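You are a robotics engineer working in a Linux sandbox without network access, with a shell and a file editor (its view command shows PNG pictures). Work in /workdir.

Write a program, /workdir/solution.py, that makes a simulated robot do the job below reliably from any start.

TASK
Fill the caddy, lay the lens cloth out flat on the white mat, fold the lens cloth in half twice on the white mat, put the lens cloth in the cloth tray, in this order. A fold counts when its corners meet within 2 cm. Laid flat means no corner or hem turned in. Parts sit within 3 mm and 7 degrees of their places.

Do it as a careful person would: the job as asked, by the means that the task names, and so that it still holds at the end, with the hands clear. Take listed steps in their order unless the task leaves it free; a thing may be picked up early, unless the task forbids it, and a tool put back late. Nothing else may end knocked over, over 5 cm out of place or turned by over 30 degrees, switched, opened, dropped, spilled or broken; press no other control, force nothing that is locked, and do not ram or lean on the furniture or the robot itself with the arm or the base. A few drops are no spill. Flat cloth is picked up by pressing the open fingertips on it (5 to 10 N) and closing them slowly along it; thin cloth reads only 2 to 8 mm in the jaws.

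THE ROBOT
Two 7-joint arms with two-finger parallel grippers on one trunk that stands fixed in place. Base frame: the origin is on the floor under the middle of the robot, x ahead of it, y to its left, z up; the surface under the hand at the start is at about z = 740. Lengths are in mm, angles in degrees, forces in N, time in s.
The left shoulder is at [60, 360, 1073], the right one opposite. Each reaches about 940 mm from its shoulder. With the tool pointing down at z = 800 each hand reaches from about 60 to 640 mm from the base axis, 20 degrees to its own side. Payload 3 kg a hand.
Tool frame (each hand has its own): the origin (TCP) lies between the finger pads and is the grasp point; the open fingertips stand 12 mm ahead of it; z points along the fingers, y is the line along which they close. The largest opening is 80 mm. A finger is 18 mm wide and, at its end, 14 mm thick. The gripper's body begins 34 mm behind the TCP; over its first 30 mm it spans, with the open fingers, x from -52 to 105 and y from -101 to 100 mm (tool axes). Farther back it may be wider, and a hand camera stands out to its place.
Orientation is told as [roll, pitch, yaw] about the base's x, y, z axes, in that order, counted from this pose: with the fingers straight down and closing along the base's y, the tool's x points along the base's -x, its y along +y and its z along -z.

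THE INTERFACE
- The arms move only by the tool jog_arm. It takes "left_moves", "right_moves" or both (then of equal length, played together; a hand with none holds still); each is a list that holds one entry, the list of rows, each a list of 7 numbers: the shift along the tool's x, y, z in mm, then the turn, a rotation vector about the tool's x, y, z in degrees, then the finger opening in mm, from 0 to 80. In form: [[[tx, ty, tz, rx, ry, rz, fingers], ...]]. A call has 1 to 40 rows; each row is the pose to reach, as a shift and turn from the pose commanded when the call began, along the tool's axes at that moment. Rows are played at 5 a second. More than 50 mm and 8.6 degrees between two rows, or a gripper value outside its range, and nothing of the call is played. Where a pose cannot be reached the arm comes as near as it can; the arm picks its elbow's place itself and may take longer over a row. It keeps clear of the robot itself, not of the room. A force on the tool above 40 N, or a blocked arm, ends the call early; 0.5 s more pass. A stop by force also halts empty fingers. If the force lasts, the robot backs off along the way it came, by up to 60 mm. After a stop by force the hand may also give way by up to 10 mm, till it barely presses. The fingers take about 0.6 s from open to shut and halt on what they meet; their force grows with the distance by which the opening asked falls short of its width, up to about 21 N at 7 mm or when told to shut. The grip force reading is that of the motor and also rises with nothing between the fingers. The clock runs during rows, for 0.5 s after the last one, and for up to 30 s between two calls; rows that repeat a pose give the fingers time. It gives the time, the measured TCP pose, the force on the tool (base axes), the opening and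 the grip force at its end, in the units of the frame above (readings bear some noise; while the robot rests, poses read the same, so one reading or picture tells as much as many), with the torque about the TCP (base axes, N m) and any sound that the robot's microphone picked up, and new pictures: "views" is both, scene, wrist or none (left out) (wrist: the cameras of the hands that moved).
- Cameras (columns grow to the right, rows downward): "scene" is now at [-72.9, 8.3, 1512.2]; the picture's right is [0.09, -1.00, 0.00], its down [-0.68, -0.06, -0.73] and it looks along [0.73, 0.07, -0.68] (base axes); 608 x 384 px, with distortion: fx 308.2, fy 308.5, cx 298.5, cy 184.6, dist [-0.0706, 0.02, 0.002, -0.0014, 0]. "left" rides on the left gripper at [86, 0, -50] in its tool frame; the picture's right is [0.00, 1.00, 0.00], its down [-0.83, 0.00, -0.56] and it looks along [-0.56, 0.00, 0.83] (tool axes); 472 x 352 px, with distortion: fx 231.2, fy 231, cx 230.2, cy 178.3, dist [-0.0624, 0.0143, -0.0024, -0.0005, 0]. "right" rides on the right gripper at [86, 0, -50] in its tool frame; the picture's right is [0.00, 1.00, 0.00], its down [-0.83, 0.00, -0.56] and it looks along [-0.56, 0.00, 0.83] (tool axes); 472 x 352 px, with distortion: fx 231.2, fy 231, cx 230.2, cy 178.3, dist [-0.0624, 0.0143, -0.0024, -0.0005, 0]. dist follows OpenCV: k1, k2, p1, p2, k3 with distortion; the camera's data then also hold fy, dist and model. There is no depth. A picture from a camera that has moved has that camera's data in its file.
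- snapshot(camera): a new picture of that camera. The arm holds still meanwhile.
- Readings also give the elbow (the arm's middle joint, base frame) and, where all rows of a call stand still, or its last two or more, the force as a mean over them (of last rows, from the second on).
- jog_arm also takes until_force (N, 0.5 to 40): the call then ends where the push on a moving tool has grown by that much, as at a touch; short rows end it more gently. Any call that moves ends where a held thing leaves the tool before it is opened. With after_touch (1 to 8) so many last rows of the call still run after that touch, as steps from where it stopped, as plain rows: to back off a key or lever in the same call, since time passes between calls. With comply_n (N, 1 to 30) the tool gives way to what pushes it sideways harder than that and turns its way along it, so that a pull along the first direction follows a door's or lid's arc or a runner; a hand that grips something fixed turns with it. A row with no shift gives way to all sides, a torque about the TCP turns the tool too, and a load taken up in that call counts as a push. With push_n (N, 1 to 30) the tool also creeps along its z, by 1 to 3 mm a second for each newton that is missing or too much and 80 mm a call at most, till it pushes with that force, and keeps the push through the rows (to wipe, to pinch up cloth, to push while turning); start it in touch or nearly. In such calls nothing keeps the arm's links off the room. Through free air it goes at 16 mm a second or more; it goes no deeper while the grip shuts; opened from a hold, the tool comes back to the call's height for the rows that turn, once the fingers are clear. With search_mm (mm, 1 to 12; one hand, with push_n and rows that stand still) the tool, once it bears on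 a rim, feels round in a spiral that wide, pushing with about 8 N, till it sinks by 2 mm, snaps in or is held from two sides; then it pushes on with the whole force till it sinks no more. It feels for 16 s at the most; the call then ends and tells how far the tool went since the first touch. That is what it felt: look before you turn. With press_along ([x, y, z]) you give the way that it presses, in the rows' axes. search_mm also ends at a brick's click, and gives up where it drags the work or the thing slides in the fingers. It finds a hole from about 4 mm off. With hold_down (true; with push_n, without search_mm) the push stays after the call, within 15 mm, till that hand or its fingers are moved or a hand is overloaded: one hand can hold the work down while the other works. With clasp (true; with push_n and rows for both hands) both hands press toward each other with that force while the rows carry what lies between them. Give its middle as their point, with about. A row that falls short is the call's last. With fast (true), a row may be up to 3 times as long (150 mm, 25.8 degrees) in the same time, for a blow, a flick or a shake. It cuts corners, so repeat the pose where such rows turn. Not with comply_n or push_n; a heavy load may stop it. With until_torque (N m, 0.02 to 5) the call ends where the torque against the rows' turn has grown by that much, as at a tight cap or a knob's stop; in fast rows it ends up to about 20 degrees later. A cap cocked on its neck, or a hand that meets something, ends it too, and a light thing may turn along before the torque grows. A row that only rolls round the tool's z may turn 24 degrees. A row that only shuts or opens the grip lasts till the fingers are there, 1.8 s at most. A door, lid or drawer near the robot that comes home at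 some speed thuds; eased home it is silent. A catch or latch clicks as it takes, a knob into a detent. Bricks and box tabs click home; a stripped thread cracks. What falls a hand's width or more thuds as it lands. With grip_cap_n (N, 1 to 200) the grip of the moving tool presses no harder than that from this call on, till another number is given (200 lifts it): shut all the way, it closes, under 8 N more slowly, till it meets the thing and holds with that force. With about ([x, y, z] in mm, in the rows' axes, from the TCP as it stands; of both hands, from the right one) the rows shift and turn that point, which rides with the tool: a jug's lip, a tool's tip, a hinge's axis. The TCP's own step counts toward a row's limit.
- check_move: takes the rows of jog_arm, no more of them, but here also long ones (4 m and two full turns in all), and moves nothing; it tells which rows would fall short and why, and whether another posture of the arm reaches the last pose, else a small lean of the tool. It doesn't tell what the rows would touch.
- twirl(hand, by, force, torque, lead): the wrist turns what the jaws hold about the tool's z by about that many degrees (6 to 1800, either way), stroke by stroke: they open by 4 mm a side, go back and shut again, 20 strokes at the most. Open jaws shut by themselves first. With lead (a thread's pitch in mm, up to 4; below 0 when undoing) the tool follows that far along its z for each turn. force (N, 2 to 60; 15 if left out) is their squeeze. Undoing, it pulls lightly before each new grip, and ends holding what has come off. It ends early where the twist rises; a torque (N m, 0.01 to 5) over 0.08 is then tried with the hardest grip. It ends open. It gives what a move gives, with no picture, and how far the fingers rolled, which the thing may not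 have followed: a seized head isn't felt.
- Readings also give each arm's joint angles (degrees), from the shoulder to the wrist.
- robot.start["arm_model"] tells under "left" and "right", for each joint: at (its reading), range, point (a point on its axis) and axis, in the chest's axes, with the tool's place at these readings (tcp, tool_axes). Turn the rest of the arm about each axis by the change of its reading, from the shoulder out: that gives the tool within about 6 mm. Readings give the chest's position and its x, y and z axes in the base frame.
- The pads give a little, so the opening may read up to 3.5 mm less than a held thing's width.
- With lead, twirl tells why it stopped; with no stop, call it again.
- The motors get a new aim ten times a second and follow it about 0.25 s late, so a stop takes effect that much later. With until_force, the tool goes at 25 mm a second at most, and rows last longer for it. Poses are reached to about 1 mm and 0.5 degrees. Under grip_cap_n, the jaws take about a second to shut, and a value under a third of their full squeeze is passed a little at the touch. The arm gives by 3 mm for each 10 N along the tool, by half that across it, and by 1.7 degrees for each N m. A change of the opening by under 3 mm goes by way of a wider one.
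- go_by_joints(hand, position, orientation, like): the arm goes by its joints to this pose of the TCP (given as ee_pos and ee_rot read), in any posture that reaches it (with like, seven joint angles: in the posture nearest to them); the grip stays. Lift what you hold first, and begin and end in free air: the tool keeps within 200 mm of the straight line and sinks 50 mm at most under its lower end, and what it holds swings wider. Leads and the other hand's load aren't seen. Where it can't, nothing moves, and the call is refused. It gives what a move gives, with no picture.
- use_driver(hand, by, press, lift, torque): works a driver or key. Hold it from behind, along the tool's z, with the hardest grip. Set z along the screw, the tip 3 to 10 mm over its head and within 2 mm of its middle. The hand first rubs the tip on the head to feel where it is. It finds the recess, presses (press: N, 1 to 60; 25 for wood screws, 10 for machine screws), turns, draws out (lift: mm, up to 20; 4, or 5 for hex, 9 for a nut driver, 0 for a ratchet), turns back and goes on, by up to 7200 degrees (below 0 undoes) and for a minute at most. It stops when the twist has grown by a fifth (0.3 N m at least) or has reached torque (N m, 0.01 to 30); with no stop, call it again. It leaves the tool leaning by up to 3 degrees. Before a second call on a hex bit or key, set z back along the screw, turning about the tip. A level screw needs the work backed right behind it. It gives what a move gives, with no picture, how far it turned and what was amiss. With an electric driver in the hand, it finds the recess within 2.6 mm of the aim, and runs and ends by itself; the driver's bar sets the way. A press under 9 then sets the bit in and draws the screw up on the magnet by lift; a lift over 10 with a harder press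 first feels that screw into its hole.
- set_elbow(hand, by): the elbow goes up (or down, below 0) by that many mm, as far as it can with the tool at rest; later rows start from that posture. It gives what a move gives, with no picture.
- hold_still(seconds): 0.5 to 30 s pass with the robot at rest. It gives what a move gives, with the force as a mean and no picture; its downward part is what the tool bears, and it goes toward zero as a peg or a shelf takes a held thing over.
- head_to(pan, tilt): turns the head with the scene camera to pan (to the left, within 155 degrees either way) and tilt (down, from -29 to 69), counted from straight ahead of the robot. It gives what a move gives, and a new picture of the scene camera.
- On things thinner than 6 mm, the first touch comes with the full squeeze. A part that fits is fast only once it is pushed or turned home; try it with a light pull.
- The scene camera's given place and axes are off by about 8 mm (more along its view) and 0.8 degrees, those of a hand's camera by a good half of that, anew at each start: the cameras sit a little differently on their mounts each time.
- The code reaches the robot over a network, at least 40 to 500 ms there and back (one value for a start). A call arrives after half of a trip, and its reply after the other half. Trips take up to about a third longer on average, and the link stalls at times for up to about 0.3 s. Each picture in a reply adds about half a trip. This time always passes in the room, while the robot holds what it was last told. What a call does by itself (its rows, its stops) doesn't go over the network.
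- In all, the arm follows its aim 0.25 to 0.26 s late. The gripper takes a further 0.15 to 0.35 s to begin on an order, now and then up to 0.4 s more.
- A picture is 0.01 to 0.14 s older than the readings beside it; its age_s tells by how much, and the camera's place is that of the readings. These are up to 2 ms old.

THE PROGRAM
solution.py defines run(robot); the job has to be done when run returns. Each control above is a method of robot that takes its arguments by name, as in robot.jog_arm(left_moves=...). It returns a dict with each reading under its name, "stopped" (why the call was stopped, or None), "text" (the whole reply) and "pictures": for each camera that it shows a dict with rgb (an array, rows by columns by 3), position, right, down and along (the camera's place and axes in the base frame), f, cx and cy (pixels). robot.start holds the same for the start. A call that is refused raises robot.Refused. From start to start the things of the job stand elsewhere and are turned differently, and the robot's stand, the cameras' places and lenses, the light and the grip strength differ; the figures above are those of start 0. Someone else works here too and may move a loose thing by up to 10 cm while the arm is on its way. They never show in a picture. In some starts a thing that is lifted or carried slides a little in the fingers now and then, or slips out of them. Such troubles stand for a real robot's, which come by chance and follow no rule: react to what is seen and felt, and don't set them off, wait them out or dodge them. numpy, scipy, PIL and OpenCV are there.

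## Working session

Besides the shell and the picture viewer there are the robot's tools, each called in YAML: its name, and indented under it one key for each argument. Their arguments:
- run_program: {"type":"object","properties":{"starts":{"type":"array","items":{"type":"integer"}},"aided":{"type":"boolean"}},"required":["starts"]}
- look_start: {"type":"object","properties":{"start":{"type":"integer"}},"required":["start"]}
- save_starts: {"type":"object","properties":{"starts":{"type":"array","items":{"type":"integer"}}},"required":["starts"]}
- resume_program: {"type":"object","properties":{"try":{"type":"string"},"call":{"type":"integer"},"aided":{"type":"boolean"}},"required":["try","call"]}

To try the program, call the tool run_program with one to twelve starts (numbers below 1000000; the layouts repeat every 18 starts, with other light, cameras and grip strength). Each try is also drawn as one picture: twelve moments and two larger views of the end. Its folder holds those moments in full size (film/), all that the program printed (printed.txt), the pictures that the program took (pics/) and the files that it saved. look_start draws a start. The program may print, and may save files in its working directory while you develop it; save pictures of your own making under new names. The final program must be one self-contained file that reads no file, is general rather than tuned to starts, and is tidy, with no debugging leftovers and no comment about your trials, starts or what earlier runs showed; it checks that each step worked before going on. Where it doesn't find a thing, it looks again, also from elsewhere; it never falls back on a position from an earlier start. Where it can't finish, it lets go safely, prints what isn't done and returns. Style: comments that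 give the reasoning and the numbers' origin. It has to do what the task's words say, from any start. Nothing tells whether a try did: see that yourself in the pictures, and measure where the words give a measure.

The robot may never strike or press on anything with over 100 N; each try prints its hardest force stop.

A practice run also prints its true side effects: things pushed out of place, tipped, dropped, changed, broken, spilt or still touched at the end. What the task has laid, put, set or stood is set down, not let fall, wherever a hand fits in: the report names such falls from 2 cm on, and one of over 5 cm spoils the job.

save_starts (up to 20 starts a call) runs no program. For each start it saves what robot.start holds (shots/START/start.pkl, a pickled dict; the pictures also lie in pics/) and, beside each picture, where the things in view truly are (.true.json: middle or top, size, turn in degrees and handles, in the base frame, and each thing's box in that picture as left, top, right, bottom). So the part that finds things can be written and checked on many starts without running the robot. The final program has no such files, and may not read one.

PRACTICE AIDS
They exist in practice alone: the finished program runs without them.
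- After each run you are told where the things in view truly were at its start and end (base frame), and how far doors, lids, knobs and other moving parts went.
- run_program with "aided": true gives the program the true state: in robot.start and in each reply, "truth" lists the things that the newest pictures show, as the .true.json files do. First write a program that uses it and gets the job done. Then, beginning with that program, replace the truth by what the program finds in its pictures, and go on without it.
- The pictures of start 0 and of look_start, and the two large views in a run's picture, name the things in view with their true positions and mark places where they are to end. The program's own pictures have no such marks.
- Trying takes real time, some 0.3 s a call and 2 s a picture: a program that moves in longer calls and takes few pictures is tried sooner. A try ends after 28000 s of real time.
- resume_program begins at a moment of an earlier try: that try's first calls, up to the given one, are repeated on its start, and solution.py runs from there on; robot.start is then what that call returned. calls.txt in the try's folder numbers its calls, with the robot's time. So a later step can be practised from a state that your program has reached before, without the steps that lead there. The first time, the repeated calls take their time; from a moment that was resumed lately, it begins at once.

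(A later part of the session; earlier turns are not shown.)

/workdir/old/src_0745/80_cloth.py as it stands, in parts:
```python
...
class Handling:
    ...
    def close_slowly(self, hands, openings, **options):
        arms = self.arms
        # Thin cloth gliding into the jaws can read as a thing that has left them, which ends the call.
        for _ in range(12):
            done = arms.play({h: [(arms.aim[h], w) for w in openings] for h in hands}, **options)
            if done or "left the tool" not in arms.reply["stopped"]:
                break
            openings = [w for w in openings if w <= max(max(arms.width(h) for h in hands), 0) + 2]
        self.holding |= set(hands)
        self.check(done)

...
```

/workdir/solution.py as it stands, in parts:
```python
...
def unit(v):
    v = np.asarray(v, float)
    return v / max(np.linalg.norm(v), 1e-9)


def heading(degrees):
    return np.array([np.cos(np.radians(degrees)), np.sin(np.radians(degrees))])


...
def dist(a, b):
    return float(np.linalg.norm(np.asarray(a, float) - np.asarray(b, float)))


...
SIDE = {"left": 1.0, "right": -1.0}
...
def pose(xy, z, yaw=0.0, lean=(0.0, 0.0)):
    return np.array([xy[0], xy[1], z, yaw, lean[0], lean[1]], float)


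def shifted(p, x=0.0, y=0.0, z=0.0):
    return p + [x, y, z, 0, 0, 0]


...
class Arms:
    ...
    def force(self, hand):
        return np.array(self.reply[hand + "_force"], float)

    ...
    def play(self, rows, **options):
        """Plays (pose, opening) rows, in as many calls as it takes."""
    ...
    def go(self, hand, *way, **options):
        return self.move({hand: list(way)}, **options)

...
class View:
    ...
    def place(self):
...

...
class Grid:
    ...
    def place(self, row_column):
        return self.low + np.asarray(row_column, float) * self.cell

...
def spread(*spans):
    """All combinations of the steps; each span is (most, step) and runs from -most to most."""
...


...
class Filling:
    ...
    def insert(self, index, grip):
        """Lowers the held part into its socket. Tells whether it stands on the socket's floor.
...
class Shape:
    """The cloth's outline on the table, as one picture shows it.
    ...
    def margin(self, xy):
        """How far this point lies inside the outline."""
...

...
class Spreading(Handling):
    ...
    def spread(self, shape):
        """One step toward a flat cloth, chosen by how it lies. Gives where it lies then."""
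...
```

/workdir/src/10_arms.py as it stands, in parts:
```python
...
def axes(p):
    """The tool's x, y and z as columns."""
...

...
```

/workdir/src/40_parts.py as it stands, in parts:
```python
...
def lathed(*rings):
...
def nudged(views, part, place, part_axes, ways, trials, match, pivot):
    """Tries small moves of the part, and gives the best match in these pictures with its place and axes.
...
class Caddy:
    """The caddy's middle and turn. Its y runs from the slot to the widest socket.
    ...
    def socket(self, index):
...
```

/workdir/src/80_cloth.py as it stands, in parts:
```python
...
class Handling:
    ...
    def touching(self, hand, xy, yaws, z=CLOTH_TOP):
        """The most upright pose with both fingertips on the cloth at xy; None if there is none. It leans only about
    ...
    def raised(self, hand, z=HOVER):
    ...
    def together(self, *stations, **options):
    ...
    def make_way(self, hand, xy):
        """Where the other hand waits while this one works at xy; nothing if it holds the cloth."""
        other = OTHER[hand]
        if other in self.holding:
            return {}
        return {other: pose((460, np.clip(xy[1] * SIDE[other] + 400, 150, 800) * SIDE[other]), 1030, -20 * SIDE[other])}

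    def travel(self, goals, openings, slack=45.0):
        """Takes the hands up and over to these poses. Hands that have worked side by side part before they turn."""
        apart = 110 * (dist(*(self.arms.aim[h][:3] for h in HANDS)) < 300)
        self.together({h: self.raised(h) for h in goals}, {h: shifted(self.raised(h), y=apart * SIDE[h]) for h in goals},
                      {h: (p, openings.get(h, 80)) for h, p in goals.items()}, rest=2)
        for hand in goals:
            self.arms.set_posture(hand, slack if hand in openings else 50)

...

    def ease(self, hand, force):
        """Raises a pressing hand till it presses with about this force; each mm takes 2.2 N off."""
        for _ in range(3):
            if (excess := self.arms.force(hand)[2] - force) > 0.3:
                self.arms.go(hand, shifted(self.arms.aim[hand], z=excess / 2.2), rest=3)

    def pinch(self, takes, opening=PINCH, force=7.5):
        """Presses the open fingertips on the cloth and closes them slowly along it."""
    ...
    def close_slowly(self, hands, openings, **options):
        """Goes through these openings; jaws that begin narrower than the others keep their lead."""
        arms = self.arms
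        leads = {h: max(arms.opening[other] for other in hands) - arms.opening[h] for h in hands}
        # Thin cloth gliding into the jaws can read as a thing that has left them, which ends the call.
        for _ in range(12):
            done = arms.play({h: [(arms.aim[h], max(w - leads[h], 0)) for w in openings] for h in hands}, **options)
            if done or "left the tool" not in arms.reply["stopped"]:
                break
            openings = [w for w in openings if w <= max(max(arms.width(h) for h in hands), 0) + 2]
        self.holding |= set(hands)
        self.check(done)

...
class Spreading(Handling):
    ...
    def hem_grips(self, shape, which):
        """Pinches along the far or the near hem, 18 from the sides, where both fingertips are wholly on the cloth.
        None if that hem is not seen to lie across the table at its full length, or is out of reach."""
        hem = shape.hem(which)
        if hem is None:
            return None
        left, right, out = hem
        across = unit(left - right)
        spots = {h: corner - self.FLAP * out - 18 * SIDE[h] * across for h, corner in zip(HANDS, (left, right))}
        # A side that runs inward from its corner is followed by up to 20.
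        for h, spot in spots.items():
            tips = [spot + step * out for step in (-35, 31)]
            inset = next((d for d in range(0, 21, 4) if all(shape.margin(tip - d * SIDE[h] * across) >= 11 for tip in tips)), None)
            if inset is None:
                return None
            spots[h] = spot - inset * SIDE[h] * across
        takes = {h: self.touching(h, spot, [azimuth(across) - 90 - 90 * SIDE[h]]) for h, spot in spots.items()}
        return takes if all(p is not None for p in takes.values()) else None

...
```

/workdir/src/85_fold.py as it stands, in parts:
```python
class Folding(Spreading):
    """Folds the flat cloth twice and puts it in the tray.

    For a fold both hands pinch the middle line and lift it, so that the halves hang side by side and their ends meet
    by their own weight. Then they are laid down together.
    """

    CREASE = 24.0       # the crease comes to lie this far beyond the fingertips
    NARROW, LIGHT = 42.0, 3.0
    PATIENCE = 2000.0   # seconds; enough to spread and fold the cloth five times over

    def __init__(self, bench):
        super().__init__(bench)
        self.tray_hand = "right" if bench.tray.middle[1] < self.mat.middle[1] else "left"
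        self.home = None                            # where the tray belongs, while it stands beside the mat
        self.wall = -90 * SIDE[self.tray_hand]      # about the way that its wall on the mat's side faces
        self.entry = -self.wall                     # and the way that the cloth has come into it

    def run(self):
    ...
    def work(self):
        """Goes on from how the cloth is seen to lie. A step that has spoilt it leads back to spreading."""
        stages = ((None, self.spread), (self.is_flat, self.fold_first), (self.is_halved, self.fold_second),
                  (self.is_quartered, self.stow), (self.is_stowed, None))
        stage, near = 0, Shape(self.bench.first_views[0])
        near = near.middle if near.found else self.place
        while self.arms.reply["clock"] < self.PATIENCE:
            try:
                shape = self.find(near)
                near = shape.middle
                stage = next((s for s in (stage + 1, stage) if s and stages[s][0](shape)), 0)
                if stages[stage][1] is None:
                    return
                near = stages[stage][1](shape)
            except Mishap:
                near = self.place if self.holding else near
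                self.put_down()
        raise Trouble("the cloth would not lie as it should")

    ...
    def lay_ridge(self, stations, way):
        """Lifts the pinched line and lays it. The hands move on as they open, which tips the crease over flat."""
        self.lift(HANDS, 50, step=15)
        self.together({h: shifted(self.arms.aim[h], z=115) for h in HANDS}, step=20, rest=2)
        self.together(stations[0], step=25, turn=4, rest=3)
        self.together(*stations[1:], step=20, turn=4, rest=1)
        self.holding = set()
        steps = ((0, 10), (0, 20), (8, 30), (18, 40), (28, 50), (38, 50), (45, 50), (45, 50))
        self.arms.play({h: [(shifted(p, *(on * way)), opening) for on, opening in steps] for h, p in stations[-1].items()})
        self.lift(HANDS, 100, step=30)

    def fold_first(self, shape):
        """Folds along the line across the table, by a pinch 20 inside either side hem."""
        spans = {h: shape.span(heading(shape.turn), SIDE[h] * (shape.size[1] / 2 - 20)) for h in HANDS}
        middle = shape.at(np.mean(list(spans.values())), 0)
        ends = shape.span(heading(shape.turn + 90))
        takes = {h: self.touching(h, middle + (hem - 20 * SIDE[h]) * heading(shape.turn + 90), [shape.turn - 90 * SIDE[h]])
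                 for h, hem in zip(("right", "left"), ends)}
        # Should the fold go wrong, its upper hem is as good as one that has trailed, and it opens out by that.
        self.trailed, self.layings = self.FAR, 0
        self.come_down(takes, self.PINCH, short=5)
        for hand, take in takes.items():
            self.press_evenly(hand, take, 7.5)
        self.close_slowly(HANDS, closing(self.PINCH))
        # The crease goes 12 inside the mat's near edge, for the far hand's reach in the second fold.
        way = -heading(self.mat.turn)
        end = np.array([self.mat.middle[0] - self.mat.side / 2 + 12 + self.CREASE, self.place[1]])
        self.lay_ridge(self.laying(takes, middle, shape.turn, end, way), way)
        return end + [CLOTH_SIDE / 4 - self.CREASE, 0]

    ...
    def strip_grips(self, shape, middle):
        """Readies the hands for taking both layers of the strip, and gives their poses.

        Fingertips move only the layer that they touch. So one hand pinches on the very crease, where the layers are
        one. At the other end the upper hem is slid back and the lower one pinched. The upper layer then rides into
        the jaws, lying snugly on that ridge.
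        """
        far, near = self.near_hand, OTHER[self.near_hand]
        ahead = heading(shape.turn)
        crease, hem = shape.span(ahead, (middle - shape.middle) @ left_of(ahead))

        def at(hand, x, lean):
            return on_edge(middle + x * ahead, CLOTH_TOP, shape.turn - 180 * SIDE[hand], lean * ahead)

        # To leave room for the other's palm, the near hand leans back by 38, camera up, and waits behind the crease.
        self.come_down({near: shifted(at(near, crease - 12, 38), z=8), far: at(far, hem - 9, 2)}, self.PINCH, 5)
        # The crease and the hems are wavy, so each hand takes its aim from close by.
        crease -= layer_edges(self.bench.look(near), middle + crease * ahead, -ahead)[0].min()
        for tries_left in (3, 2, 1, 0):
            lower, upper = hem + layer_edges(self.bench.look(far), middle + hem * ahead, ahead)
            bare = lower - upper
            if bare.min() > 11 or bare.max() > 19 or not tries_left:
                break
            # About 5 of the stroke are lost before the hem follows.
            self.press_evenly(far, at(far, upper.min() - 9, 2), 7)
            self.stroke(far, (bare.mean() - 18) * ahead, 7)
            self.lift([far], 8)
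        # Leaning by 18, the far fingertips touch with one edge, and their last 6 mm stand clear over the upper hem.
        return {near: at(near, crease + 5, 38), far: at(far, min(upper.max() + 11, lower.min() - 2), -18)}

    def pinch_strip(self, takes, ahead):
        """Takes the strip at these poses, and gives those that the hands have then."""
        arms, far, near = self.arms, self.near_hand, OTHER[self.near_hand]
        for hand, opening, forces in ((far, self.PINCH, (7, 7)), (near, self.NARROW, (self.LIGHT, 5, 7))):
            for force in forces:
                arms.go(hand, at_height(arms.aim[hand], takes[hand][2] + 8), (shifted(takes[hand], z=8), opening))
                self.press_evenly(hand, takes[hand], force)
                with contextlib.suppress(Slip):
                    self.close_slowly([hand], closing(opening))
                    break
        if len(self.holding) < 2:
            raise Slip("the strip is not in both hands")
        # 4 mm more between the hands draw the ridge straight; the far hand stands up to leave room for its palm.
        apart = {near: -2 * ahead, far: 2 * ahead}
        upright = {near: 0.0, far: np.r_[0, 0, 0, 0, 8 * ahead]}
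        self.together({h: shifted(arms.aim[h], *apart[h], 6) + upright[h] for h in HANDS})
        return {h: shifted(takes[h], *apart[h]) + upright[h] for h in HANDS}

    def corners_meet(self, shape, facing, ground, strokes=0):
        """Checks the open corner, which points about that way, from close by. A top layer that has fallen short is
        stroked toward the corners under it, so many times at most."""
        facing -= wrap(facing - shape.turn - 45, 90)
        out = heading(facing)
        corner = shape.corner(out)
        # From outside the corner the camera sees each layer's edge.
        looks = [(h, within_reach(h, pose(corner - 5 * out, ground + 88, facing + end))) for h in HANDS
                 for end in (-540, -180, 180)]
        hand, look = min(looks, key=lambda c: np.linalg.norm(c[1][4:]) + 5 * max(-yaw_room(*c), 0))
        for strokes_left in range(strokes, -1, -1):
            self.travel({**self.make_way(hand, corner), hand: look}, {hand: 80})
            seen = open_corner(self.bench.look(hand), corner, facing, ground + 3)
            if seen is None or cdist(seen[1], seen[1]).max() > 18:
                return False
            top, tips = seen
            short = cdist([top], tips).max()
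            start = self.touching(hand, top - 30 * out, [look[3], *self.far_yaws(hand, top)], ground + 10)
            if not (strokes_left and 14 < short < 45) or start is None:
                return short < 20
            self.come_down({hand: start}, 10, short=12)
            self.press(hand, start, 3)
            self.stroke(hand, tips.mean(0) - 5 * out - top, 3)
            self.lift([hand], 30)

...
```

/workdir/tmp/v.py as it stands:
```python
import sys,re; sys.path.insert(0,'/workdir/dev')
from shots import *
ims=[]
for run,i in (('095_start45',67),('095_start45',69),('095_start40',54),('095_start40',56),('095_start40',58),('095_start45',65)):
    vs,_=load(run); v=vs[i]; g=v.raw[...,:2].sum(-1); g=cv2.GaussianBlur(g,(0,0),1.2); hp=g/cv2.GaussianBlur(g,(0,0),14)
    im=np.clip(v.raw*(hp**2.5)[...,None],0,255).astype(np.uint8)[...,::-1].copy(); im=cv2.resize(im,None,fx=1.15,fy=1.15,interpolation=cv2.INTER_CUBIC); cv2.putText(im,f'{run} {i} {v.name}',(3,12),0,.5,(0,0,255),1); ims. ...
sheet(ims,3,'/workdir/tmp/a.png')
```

```bash
cd /workdir && cat dev/r63.py dev/x.py dev/v.py; cat dev/mk.sh; wc src/*.py
```

```text
# resume at call 203
_R=dict(mounts={'left': [-0.563, 4.233, -4.567, -0.426, -0.549, -0.161], 'right': [-2.701, 0.483, 0.992, -0.16, -0.395, 0.836], 'scene': [-6.308, 9.309, 12.168, 0.025, 0.918, -0.449]},whites={'left': [193.166, 184.075, 169.969], 'right': [184.009, 180.535, 169.652], 'scene': [209.0, 195.651, 178.651]},mat=([739.548, 200.257], -0.0018863826868458931, 339.3954687465931),tray=([884.0, -120.0], -1.0, 190),obst=[[829, 609, 764], [786, 617, 764], [823, 593, 764], [800, 572, 764], [807, 536, 764], [813, 521, 764], [797, 497, 764], [818, 469, 764], [796, 465, 764], [819, 460, 764], [797, 434, 764], [783, 425, 764], [827, 609, 748], [789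, 599, 748], [817, 626, 766], [807, 589, 766], [797, 625, 767], [823, 600, 767], [785, 609, 773], [827, 620, 779], [795, 589, 779], [806, 633, 786], [819, 588, 786], [786, 621, 792], [829, 609, 799], [787, 597, 799], [817, 626, 805], [807, 588, 805], [798, 624, 810], [822, 600, 810], [793, 609, 815], [814, 613, 818], [802, 601, 818], [807, 613, 820], [809, 605, 820], [802, 611, 819], [809, 609, 856], [805, 608, 856], [817, 626, 766], [807, 589, 766], [797, 626, 764], [824, 599, 764], [787, 609, 763], [824, 619, 761], [797, 591, 761], [807, 629, 759], [817, 592, 759], [789, 619, 758], [827, 609, 756], [789, 599, 756], [817, 626, 755], [807, 589, 755], [797, 626, 753], [824, 599, 753], [787, 609, 751], [824, 619, 750], [797, 591, 750], [807, 629, 748], [817, 592, 748], [803, 611, 820], [812, 609, 815], [802, 606, 815], [810, 615, 810], [807, 602, 810], [803, 616, 805], [814, 605, 805], [797, 609, 801], [816, 614, 796], [801, 600, 796], [807, 621, 791], [813, 599, 791], [795, 615, 786], [821, 609, 782], [794, 601, 782], [814, 623, 777], [807, 593, 777], [798, 624, 772], [822, 600, 772], [788, 609, 767], [809, 610, 856], [806, 607, 856], [807, 611, 853], [808, 607, 853], [804, 610, 849], [810, 609, 846], [804, 607, 846], [808, 612, 843], [807, 606, 843], [805, 612, 839], [810, 607, 839], [803, 609, 836], [810, 611, 832], [805, 605, 832], [807, 613, 829], [809, 605, 829], [803, 611, 826], [812, 609, 822], [802, 606, 822], [809, 613, 819], [807, 604, 819], [799, 569, 748], [821, 547, 748], [791, 555, 798], [815, 559, 808], [803, 547, 808], [807, 564, 808], [811, 547, 808], [799, 559, 818], [811, 555, 832], [804, 553, 832], [811, 562, 808], [807, 546, 808], [802, 563, 803], [815, 550, 803], [797, 555, 797], [816, 560, 792], [802, 545, 792], [807, 566, 786], [813, 545, 786], [797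, 561, 781], [820, 555, 775], [796, 548, 775], [814, 566, 770], [807, 541, 770], [800, 567, 764], [819, 548, 764], [792, 555, 759], [820, 563, 753], [799, 541, 753], [807, 571, 748], [815, 541, 748], [804, 557, 832], [811, 555, 830], [803, 553, 830], [809, 559, 828], [807, 550, 828], [804, 559, 825], [812, 552, 825], [801, 555, 823], [812, 558, 821], [804, 549, 821], [807, 561, 819], [810, 549, 819], [801, 558, 817], [815, 555, 815], [801, 551, 815], [811, 562, 812], [807, 547, 812], [803, 562, 810], [814, 551, 810], [798, 555, 808], [818, 514, 748], [801, 497, 748], [807, 520, 772], [813, 497, 772], [797, 514, 772], [819, 508, 814], [797, 502, 814], [814, 519, 814], [807, 495, 814], [801, 519, 828], [818, 501, 828], [795, 508, 828], [818, 514, 772], [801, 497, 772], [807, 520, 770], [813, 497, 770], [797, 514, 768], [819, 508, 765], [797, 502, 765], [813, 518, 763], [807, 496, 763], [801, 518, 761], [818, 502, 761], [795, 508, 759], [818, 514, 757], [801, 497, 757], [807, 520, 755], [813, 497, 755], [797, 514, 752], [819, 508, 750], [797, 502, 750], [813, 518, 748], [807, 496, 748], [801, 518, 814], [818, 502, 814], [795, 508, 810], [818, 514, 806], [801, 497, 806], [807, 520, 803], [813, 497, 803], [797, 514, 799], [819, 508, 795], [797, 502, 795], [813, 518, 791], [807, 496, 791], [801, 518, 787], [818, 502, 787], [795, 508, 783], [818, 514, 780], [801, 497, 780], [807, 520, 776], [813, 497, 776], [797, 514, 772], [820, 508, 828], [796, 501, 828], [814, 519, 827], [807, 495, 827], [801, 519, 825], [818, 501, 825], [795, 508, 824], [818, 514, 823], [801, 497, 823], [807, 521, 822], [814, 497, 822], [796, 514, 820], [820, 508, 819], [796, 501, 819], [814, 519, 818], [807, 495, 818], [801, 519, 817], [818, 501, 817], [795, 508, 815], [818, 514, 814], [801, 497, 814], [807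, 521, 828], [814, 497, 828], [796, 514, 828], [820, 508, 828], [796, 501, 828], [814, 519, 828], [807, 495, 828], [801, 519, 828], [818, 501, 828], [795, 508, 828], [818, 514, 828], [801, 497, 828], [807, 521, 828], [814, 497, 828], [796, 514, 828], [820, 508, 828], [796, 501, 828], [814, 519, 828], [807, 495, 828], [801, 519, 828], [818, 501, 828], [799, 465, 748], [815, 469, 785], [803, 457, 785], [808, 472, 785], [811, 458, 785], [801, 469, 795], [815, 465, 795], [802, 461, 795], [812, 472, 810], [808, 456, 810], [805, 470, 814], [813, 462, 814], [799, 465, 785], [815, 469, 782], [803, 457, 782], [808, 474, 778], [812, 457, 778], [800, 469, 775], [817, 465, 772], [800, 460, 772], [812, 473, 768], [808, 456, 768], [803, 473, 765], [815, 460, 765], [799, 465, 761], [815, 469, 758], [803, 457, 758], [808, 474, 755], [812, 457, 755], [800, 469, 751], [817, 465, 748], [800, 460, 748], [811, 471, 795], [808, 457, 795], [804, 471, 794], [814, 461, 794], [800, 465, 793], [814, 469, 792], [804, 458, 792], [808, 472, 791], [811, 458, 791], [801, 469, 790], [815, 465, 790], [801, 461, 790], [811, 471, 789], [808, 457, 789], [804, 471, 788], [814, 461, 788], [800, 465, 787], [814, 469, 786], [804, 458, 786], [808, 472, 785], [811, 458, 785], [802, 468, 814], [814, 465, 812], [802, 462, 812], [811, 470, 811], [808, 459, 811], [804, 470, 809], [813, 462, 809], [801, 465, 807], [813, 468, 805], [804, 459, 805], [808, 471, 804], [811, 459, 804], [802, 468, 802], [814, 465, 800], [802, 461, 800], [811, 471, 798], [808, 458, 798], [804, 471, 797], [814, 461, 797], [801, 465, 795], [786, 431, 748], [826, 413, 808], [802, 413, 808], [798, 413, 808], [830, 413, 808], [818, 413, 803], [810, 413, 803], [790, 413, 803], [790, 413, 797], [810, 413, 797], [818, 413, 797], [830, 413, 792], [798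, 413, 792], [802, 413, 792], [826, 413, 792], [822, 413, 786], [806, 413, 786], [794, 413, 786], [786, 413, 781], [814, 413, 781], [814, 413, 781], [786, 413, 781], [794, 413, 775], [806, 413, 775], [822, 413, 775], [826, 413, 770], [802, 413, 770], [798, 413, 770], [830, 413, 770], [818, 413, 764], [810, 413, 764], [790, 413, 764], [790, 413, 759], [810, 413, 759], [818, 413, 759], [830, 413, 753], [798, 413, 753], [802, 413, 753], [826, 413, 753], [822, 413, 748], [806, 413, 748], [794, 413, 748], [786, 413, 808], [814, 413, 808], [814, 413, 808], [786, 413, 808], [794, 413, 808], [806, 413, 808], [822, 413, 808], [826, 413, 808], [802, 413, 808], [798, 413, 808], [830, 413, 808], [818, 413, 808], [810, 413, 808], [790, 413, 808], [790, 413, 808], [810, 413, 808], [818, 413, 808], [830, 413, 808], [798, 413, 808], [802, 413, 808], [826, 413, 808], [822, 413, 808], [806, 413, 808], [794, 413, 808], [786, 413, 808], [814, 413, 808], [814, 413, 808], [786, 413, 808], [794, 413, 808], [806, 413, 808], [822, 413, 808], [826, 413, 808], [802, 413, 808], [798, 413, 808], [830, 413, 808], [818, 413, 808], [810, 413, 808], [790, 413, 808], [790, 413, 808], [810, 413, 808], [818, 413, 808]],
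 middle=[657.457, 183.287],turn=-0.434051513671875,crease=-66.97590472288934,lower=[71.612, 71.112],upper=[56.612, 54.612])


from types import SimpleNamespace as NS
_tg3=Handling.together
def _tg4(self,*a,**k):
    _tg3(self,*a,**k)
    if _IN[0] and self.holding and k.get('turn')==4 and len(a)==1: self.bench.look('left'); self.bench.look('right'); ab(self.bench,'hang',True)
Handling.together=_tg4
_lr3=Folding.lay_ridge
def _lr4(self,*a):
    self.bench.look('left'); self.bench.look('right'); _lr3(self,*a)
Folding.lay_ridge=_lr4
def setup(robot):
    b=begin(robot); b.mounts.update({k:np.array(v) for k,v in _R['mounts'].items()}); b.whites.update({k:np.array(v) for k,v in _R['whites'].items()})
    b.mat=Square(*_R['mat']); b.tray=Square(*_R['tray']); b.obstacles=np.array(_R['obst'],float)
    for h in HANDS: b.arms.aim[h][3]=-180*SIDE[h]; b.arms.opening[h]=57.0
    b.arms.sync(HANDS); f=Folding(b); middle=np.array(_R['middle']); turn=_R['turn']; ahead=heading(turn)
    shape=NS(at=lambda *a:middle,span=lambda *a:np.zeros(2),turn=turn,middle=middle)
    far,near=f.near_hand,OTHER[f.near_hand]
    def at(hand,x,lean,aside=0): return on_edge(middle+x*ahead+aside*left_of(ahead),CLOTH_TOP,turn-180*SIDE[hand],lean*ahead)
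    f.strip_grips=lambda *a:{near:at(near,_R['crease']+P.get('inx',5),38,P.get('aside',0)),far:at(far,min(max(_R['upper'])+11,min(_R['lower'])-2),-18)}
    return b,f,shape
def run(robot):
    b,f,shape=setup(robot)
    try:
        log('  > fold_first'); near=f.fold_second(shape)
        if P.get('look',True): s=f.find(near)
    except (Trouble,Mishap,robot.Refused) as e: log('TROUBLE',e); b.look('left'); b.look('right'); b.look('scene')
    finally: save_all(b); print(open('log.txt').read()); log('real',round(time.time()-_T0))
P=dict(inx=4)
_cs3=Handling.close_slowly
def _cs4(self,hands,o,**k):
    try: _cs3(self,hands,o,**k)
    finally: self.bench.look(OTHER[self.near_hand]); ab(self.bench,'shut',True); log('   at',*[self.arms.measured(h).round(1).tolist() for h in hands],'F',[self.arms.force(h)[2] for h in hands])
Handling.close_slowly=_cs4
#!/bin/bash
cd /workdir; cat $(ls src/*.py | grep -v 99_) dev/dbg.py dev/log.py "$@" > solution.py; python3 -c "import py_compile;py_compile.compile('solution.py',doraise=True)" && python3 -m pyflakes solution.py 2>/dev/null | head
    43    121    982 src/00_head.py
   237   1440  10853 src/10_arms.py
   164    994   8160 src/20_view.py
   145   1039   7606 src/30_mat.py
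   312   2160  16344 src/40_parts.py
    66    345   3182 src/50_bench.py
   494   3260  27491 src/60_caddy.py
   144   1015   7987 src/70_sheet.py
   471   3262  25539 src/80_cloth.py
   318   2327  17976 src/85_fold.py
    12     40    381 src/99_main.py
  2406  16003 126501 total
```

```bash
cd /workdir && cp -r src old/src_0920 && cat > tmp/e_final.py <<'EOF'
import sys; sys.path.insert(0,'dev')
def edit(path,*pairs):
    s=open(path).read()
    for old,new in zip(pairs[::2],pairs[1::2]):
        assert s.count(old)==1,(path,old,s.count(old))
        s=s.replace(old,new)
    open(path,'w').write(s)
edit('src/80_cloth.py',
'''    def ease(self, hand, force):
        """Raises a pressing hand till it presses with about this force; each mm takes 2.2 N off."""
        for _ in range(3):
            if (excess := self.arms.force(hand)[2] - force) > 0.3:
                self.arms.go(hand, shifted(self.arms.aim[hand], z=excess / 2.2), rest=3)

''','',
'''        """Goes through these openings; jaws that begin narrower than the others keep their lead."""
        arms = self.arms
        leads = {h: max(arms.opening[other] for other in hands) - arms.opening[h] for h in hands}
''','''        """Goes through these openings, and checks that the cloth is in the jaws."""
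        arms = self.arms
''',
'(arms.aim[h], max(w - leads[h], 0))','(arms.aim[h], w)',
'''        return {other: pose((460, np.clip(xy[1] * SIDE[other] + 400, 150, 800) * SIDE[other]), 1030, -20 * SIDE[other])}
''','''        side = SIDE[other]
        return {other: pose((460, np.clip(xy[1] * side + 400, 150, 800) * side), 1030, -20 * side)}
''',
'''        self.together({h: self.raised(h) for h in goals}, {h: shifted(self.raised(h), y=apart * SIDE[h]) for h in goals},
''','''        self.together({h: self.raised(h) for h in goals},
                      {h: shifted(self.raised(h), y=apart * SIDE[h]) for h in goals},
''',
'''            inset = next((d for d in range(0, 21, 4) if all(shape.margin(tip - d * SIDE[h] * across) >= 11 for tip in tips)), None)
''','''            inset = next((d for d in range(0, 21, 4)
                          if all(shape.margin(tip - d * SIDE[h] * across) >= 11 for tip in tips)), None)
''')
edit('src/85_fold.py',
'''    NARROW, LIGHT = 42.0, 3.0
    PATIENCE = 2000.0   # seconds; enough to spread and fold the cloth five times over
''','''    # On the doubled cloth a pinch as wide and as hard as the usual one would drag the upper layer along its line.
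    NARROW, LIGHT = 42.0, 3.0
    PATIENCE = 980.0    # seconds after which no new step is begun; spreading and folding once take about 420
''',
'''        stage, near = 0, Shape(self.bench.first_views[0])
        near = near.middle if near.found else self.place
        while self.arms.reply["clock"] < self.PATIENCE:
''','''        stage, mishaps, first = 0, 0, Shape(self.bench.first_views[0])
        near = first.middle if first.found else self.place
        # Ten mishaps in a row are no longer chance.
        while self.arms.reply["clock"] < self.PATIENCE and mishaps < 10:
''',
'''                near = stages[stage][1](shape)
            except Mishap:
                near = self.place if self.holding else near
''','''                near, mishaps = stages[stage][1](shape), 0
            except Mishap:
                near, mishaps = self.place if self.holding else near, mishaps + 1
''',
'''        self.arms.play({h: [(shifted(p, *(on * way)), opening) for on, opening in steps] for h, p in stations[-1].items()})
''','''        self.arms.play({h: [(shifted(p, *(on * way)), opening) for on, opening in steps]
                        for h, p in stations[-1].items()})
''',
'''        takes = {h: self.touching(h, middle + (hem - 20 * SIDE[h]) * heading(shape.turn + 90), [shape.turn - 90 * SIDE[h]])
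                 for h, hem in zip(("right", "left"), ends)}
''','''        takes = {h: self.touching(h, middle + (hem - 20 * SIDE[h]) * heading(shape.turn + 90),
                                  [shape.turn - 90 * SIDE[h]]) for h, hem in zip(("right", "left"), ends)}
''',
'at(near, crease + 5, 38)','at(near, crease + 4, 38)',
'''        """Takes the strip at these poses, and gives those that the hands have then."""
''','''        """Takes the strip at these poses, and gives those that the hands have then.

        The far hand shuts first: it has only the edge of the upper layer, which the near pinch would draw away.
        The near hand presses harder only if it comes up empty.
        """
''',
'''            if not (strokes_left and 14 < short < 45) or start is None:
''','''            # A top layer that is more than 27 short means that the hidden layers are out of line too.
            if not (strokes_left and 14 < short < 27) or start is None:
''')
EOF
python3 tmp/e_final.py && cat src/*.py > solution.py && python3 -m pyflakes solution.py; python3 -c "import py_compile;py_compile.compile('solution.py',doraise=True)"; awk 'length>120{print FILENAME": "FNR": "length}' src/*.py; grep -n -i -E "print\(|open\(|pickle|truth|\bstart [0-9]|trial|debug|log\(" solution.py; head -45 solution.py
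```

```text
src/40_parts.py: 78: 122
src/40_parts.py: 182: 121
src/60_caddy.py: 224: 137
src/60_caddy.py: 259: 123
474:    red = sum(grid.of(v, np.log(v.raw[..., 0] + 10) * v.mask("clear")) for v in views) / np.maximum(shown, 1)
729:def nudged(views, part, place, part_axes, ways, trials, match, pivot):
732:    ways are shifts and turns about the pivot (rows of six numbers); trials tell how much of each to try.
734:    scores = np.zeros(len(trials))
741:        scores += match(view, pixels + np.tensordot(trials, slopes, 1), normals, colours) / len(views)
742:    move = trials[scores >= 0.995 * scores.max()].mean(0) @ ways
804:        trials = spread(*[(size, size)] * 3, *[(2 * size, size)] * 2,
806:        match, place, part_axes = nudged(views, part, place, part_axes, np.eye(6), trials, whole_match,
2409:        print(f"Not done: {undone} ({trouble}).")
"""Fill the lens-cleaning caddy, lay the lens cloth flat on the mat, fold it twice and put it in its tray.

Lengths are in mm, angles in degrees, forces in N, places in the base frame.
"""
import contextlib
import itertools

import cv2
import numpy as np
from scipy import ndimage
from scipy.optimize import least_squares
from scipy.spatial.distance import cdist
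from scipy.spatial.transform import Rotation


class Trouble(Exception):
    """A step that cannot be finished."""


def unit(v):
    v = np.asarray(v, float)
    return v / max(np.linalg.norm(v), 1e-9)


def heading(degrees):
    return np.array([np.cos(np.radians(degrees)), np.sin(np.radians(degrees))])


def azimuth(v):
    return float(np.degrees(np.arctan2(v[1], v[0])))


def wrap(degrees, period=360.0):
    return (degrees + period / 2) % period - period / 2


def left_of(v):
    return np.array([-v[1], v[0]])


def dist(a, b):
    return float(np.linalg.norm(np.asarray(a, float) - np.asarray(b, float)))


# ---------------------------------------------------------------------------------------------- arms
python3.13: No module named pyflakes
```

```bash
cd /workdir && sed -n '78p;182p' src/40_parts.py; sed -n '224p;259p' src/60_caddy.py; python3 - <<'EOF'
import ast,builtins,symtable
src=open('solution.py').read()
ns={}; exec(compile(src,'s','exec'),ns)
def walk(t):
    for s in t.get_symbols():
        if s.is_global() and s.is_referenced() and s.get_name() not in ns and not hasattr(builtins,s.get_name()): print('undefined',s.get_name(),t.get_name())
    for c in t.get_children(): walk(c)
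walk(symtable.symtable(src,'s','exec'))
import re
tree=ast.parse(src)
for n in ast.walk(tree):
    if isinstance(n,(ast.FunctionDef,ast.ClassDef)) and len(re.findall(r'\b'+n.name+r'\b',src))<2: print('unused',n.name)
EOF
cat dev/full.py
```

```text
                           ("white", lathed((12.8, 66), (12.8, 80))), (None, lathed((12.8, 80)))], ("green", 20), 68, 25),
        _, place, part_axes = nudged([view], part, place, part_axes, on_table, spread((most, step), (most, step), turns),
        return (part.place is not None and part.upright and self.caddy is not None and dist(part.place[:2], self.caddy.socket(index)) < 3
            poses = [tipped(pose(foot, foot[2] + part.grip, yaw, lean * heading(yaw)), foot, unit(part.axes[:2, 2]), askew)
undefined h top
unused wait
def run(robot):
    b=begin(robot)
    try:
        b.survey(); Filling(b).run(); log('filled',f'c{_CLOCK[1]} {_CLOCK[0]:.0f}s real {time.time()-_T0:.0f}')
        keep(dict(obstacles=b.obstacles,tray=(b.tray.middle,b.tray.turn)),'bench')
        Folding(b).run(); log(f'DONE c{_CLOCK[1]} {_CLOCK[0]:.0f}s')
        b.park(*HANDS)
    except (Trouble,Mishap,robot.Refused) as e: log('TROUBLE',e); print('TROUBLE',e); b.look('left'); b.look('right'); b.look('scene')
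    finally: save_all(b); log('real',round(time.time()-_T0))
```

```bash
cd /workdir && grep -n -A4 "def wait" src/*.py; grep -n -E "^[A-Z_]+ *=.* for h " src/*.py; sed -n '76,79p;181,184p' src/40_parts.py; sed -n '223,226p;258,260p' src/60_caddy.py
```

```text
src/10_arms.py:235:    def wait(self, seconds):
src/10_arms.py-236-        self.reply = self.robot.hold_still(seconds=seconds)
src/10_arms.py-237-
src/10_arms.py:12:SHOULDER = {h: np.array([60.0, 360.0 * SIDE[h], 1073.0]) for h in HANDS}
                              ("blue", lathed((8.8, 60), (8.8, 70), (4, 84)))], ("blue", 70), 54, 32),
        Part("swab tube", [("green", lathed((12, 0), (12, 24))), (None, lathed((12, 24), (12, 66))),
                           ("white", lathed((12.8, 66), (12.8, 80))), (None, lathed((12.8, 80)))], ("green", 20), 68, 25),
        Part("dust brush", [("orange", lathed((9, 0), (9, 37))), (None, lathed((7.5, 37), (7.5, 47))),
        turns = (0, 1) if part.is_round and not lying else (3 * most, 3 * step)
        _, place, part_axes = nudged([view], part, place, part_axes, on_table, spread((most, step), (most, step), turns),
                                     edge_match, place + part_axes[:, 2] * part.height / 2)
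    if lying and not part.is_round:
        part = self.parts[index]
        return (part.place is not None and part.upright and self.caddy is not None and dist(part.place[:2], self.caddy.socket(index)) < 3
                and abs(part.place[2] - Caddy.FLOOR) < 3)

        def best(foot, askew, yaws, lean, opening, near_yaw):
            poses = [tipped(pose(foot, foot[2] + part.grip, yaw, lean * heading(yaw)), foot, unit(part.axes[:2, 2]), askew)
                     for yaw in yaws]
```

```bash
cd /workdir && cat > tmp/e_final2.py <<'EOF'
def edit(path,*pairs):
    s=open(path).read()
    for old,new in zip(pairs[::2],pairs[1::2]):
        assert s.count(old)==1,(path,old,s.count(old))
        s=s.replace(old,new)
    open(path,'w').write(s)
edit('src/10_arms.py','''
    def wait(self, seconds):
        self.reply = self.robot.hold_still(seconds=seconds)
''','')
edit('src/40_parts.py','''(None, lathed((12.8, 80)))], ("green", 20), 68, 25),''','''(None, lathed((12.8, 80)))],
             ("green", 20), 68, 25),''',
'''        _, place, part_axes = nudged([view], part, place, part_axes, on_table, spread((most, step), (most, step), turns),
                                     edge_match, place + part_axes[:, 2] * part.height / 2)
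''','''        _, place, part_axes = nudged([view], part, place, part_axes, on_table,
                                     spread((most, step), (most, step), turns), edge_match,
                                     place + part_axes[:, 2] * part.height / 2)
''')
edit('src/60_caddy.py','''self.caddy is not None and dist(part.place[:2], self.caddy.socket(index)) < 3
                and abs(part.place[2] - Caddy.FLOOR) < 3)''','''self.caddy is not None
                and dist(part.place[:2], self.caddy.socket(index)) < 3 and abs(part.place[2] - Caddy.FLOOR) < 3)''',
'''lean * heading(yaw)), foot, unit(part.axes[:2, 2]), askew)
                     for yaw in yaws]''','''lean * heading(yaw)),
                            foot, unit(part.axes[:2, 2]), askew) for yaw in yaws]''')
EOF
python3 tmp/e_final2.py && cat src/*.py > solution.py && python3 -c "
ns={}; exec(compile(open('solution.py').read(),'s','exec'),ns); print(ns['Folding'].PATIENCE)"; awk 'length>120' solution.py; grep -c "\.wait(" solution.py; cp solution.py old/solution_0921.py; grep -h -E "^real|DONE|TROUBLE" $(ls -d */09[67]_start* 09[67]_start* 2>/dev/null | sed 's|$|/log.txt|') 2>/dev/null | head -50; nproc
```

```text
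980.0
0
TROUBLE dev time cap
real 1677
TROUBLE dev time cap
real 1632
DONE c315 646s
real 1458
DONE c288 670s
real 1464
TROUBLE dev time cap
real 1629
TROUBLE dev time cap
real 1676
TROUBLE dev time cap
real 1667
TROUBLE dev time cap
real 1636
TROUBLE dev time cap
real 1673
DONE c289 618s
real 1406
TROUBLE dev time cap
real 1678
DONE c293 661s
real 1475
TROUBLE dev time cap
real 1642
DONE c274 579s
real 1180
TROUBLE dev time cap
real 1675
DONE c269 568s
real 1203
DONE c296 649s
real 1333
DONE c334 750s
real 1538
TROUBLE dev time cap
real 1699
TROUBLE dev time cap
real 1633
TROUBLE dev time cap
real 1648
TROUBLE dev time cap
real 1685
TROUBLE dev time cap
real 1629
DONE c292 622s
real 1202
2
```

```bash
cd /workdir && sed -i 's/PATIENCE = 980.0    #/PATIENCE = 1080.0   #/' src/85_fold.py && cat src/*.py > solution.py && grep -n PATIENCE solution.py && cp solution.py old/solution_tested.py
```

```text
2085:    PATIENCE = 1080.0   # seconds after which no new step is begun; spreading and folding once take about 420
2108:        while self.arms.reply["clock"] < self.PATIENCE and mishaps < 10:
```

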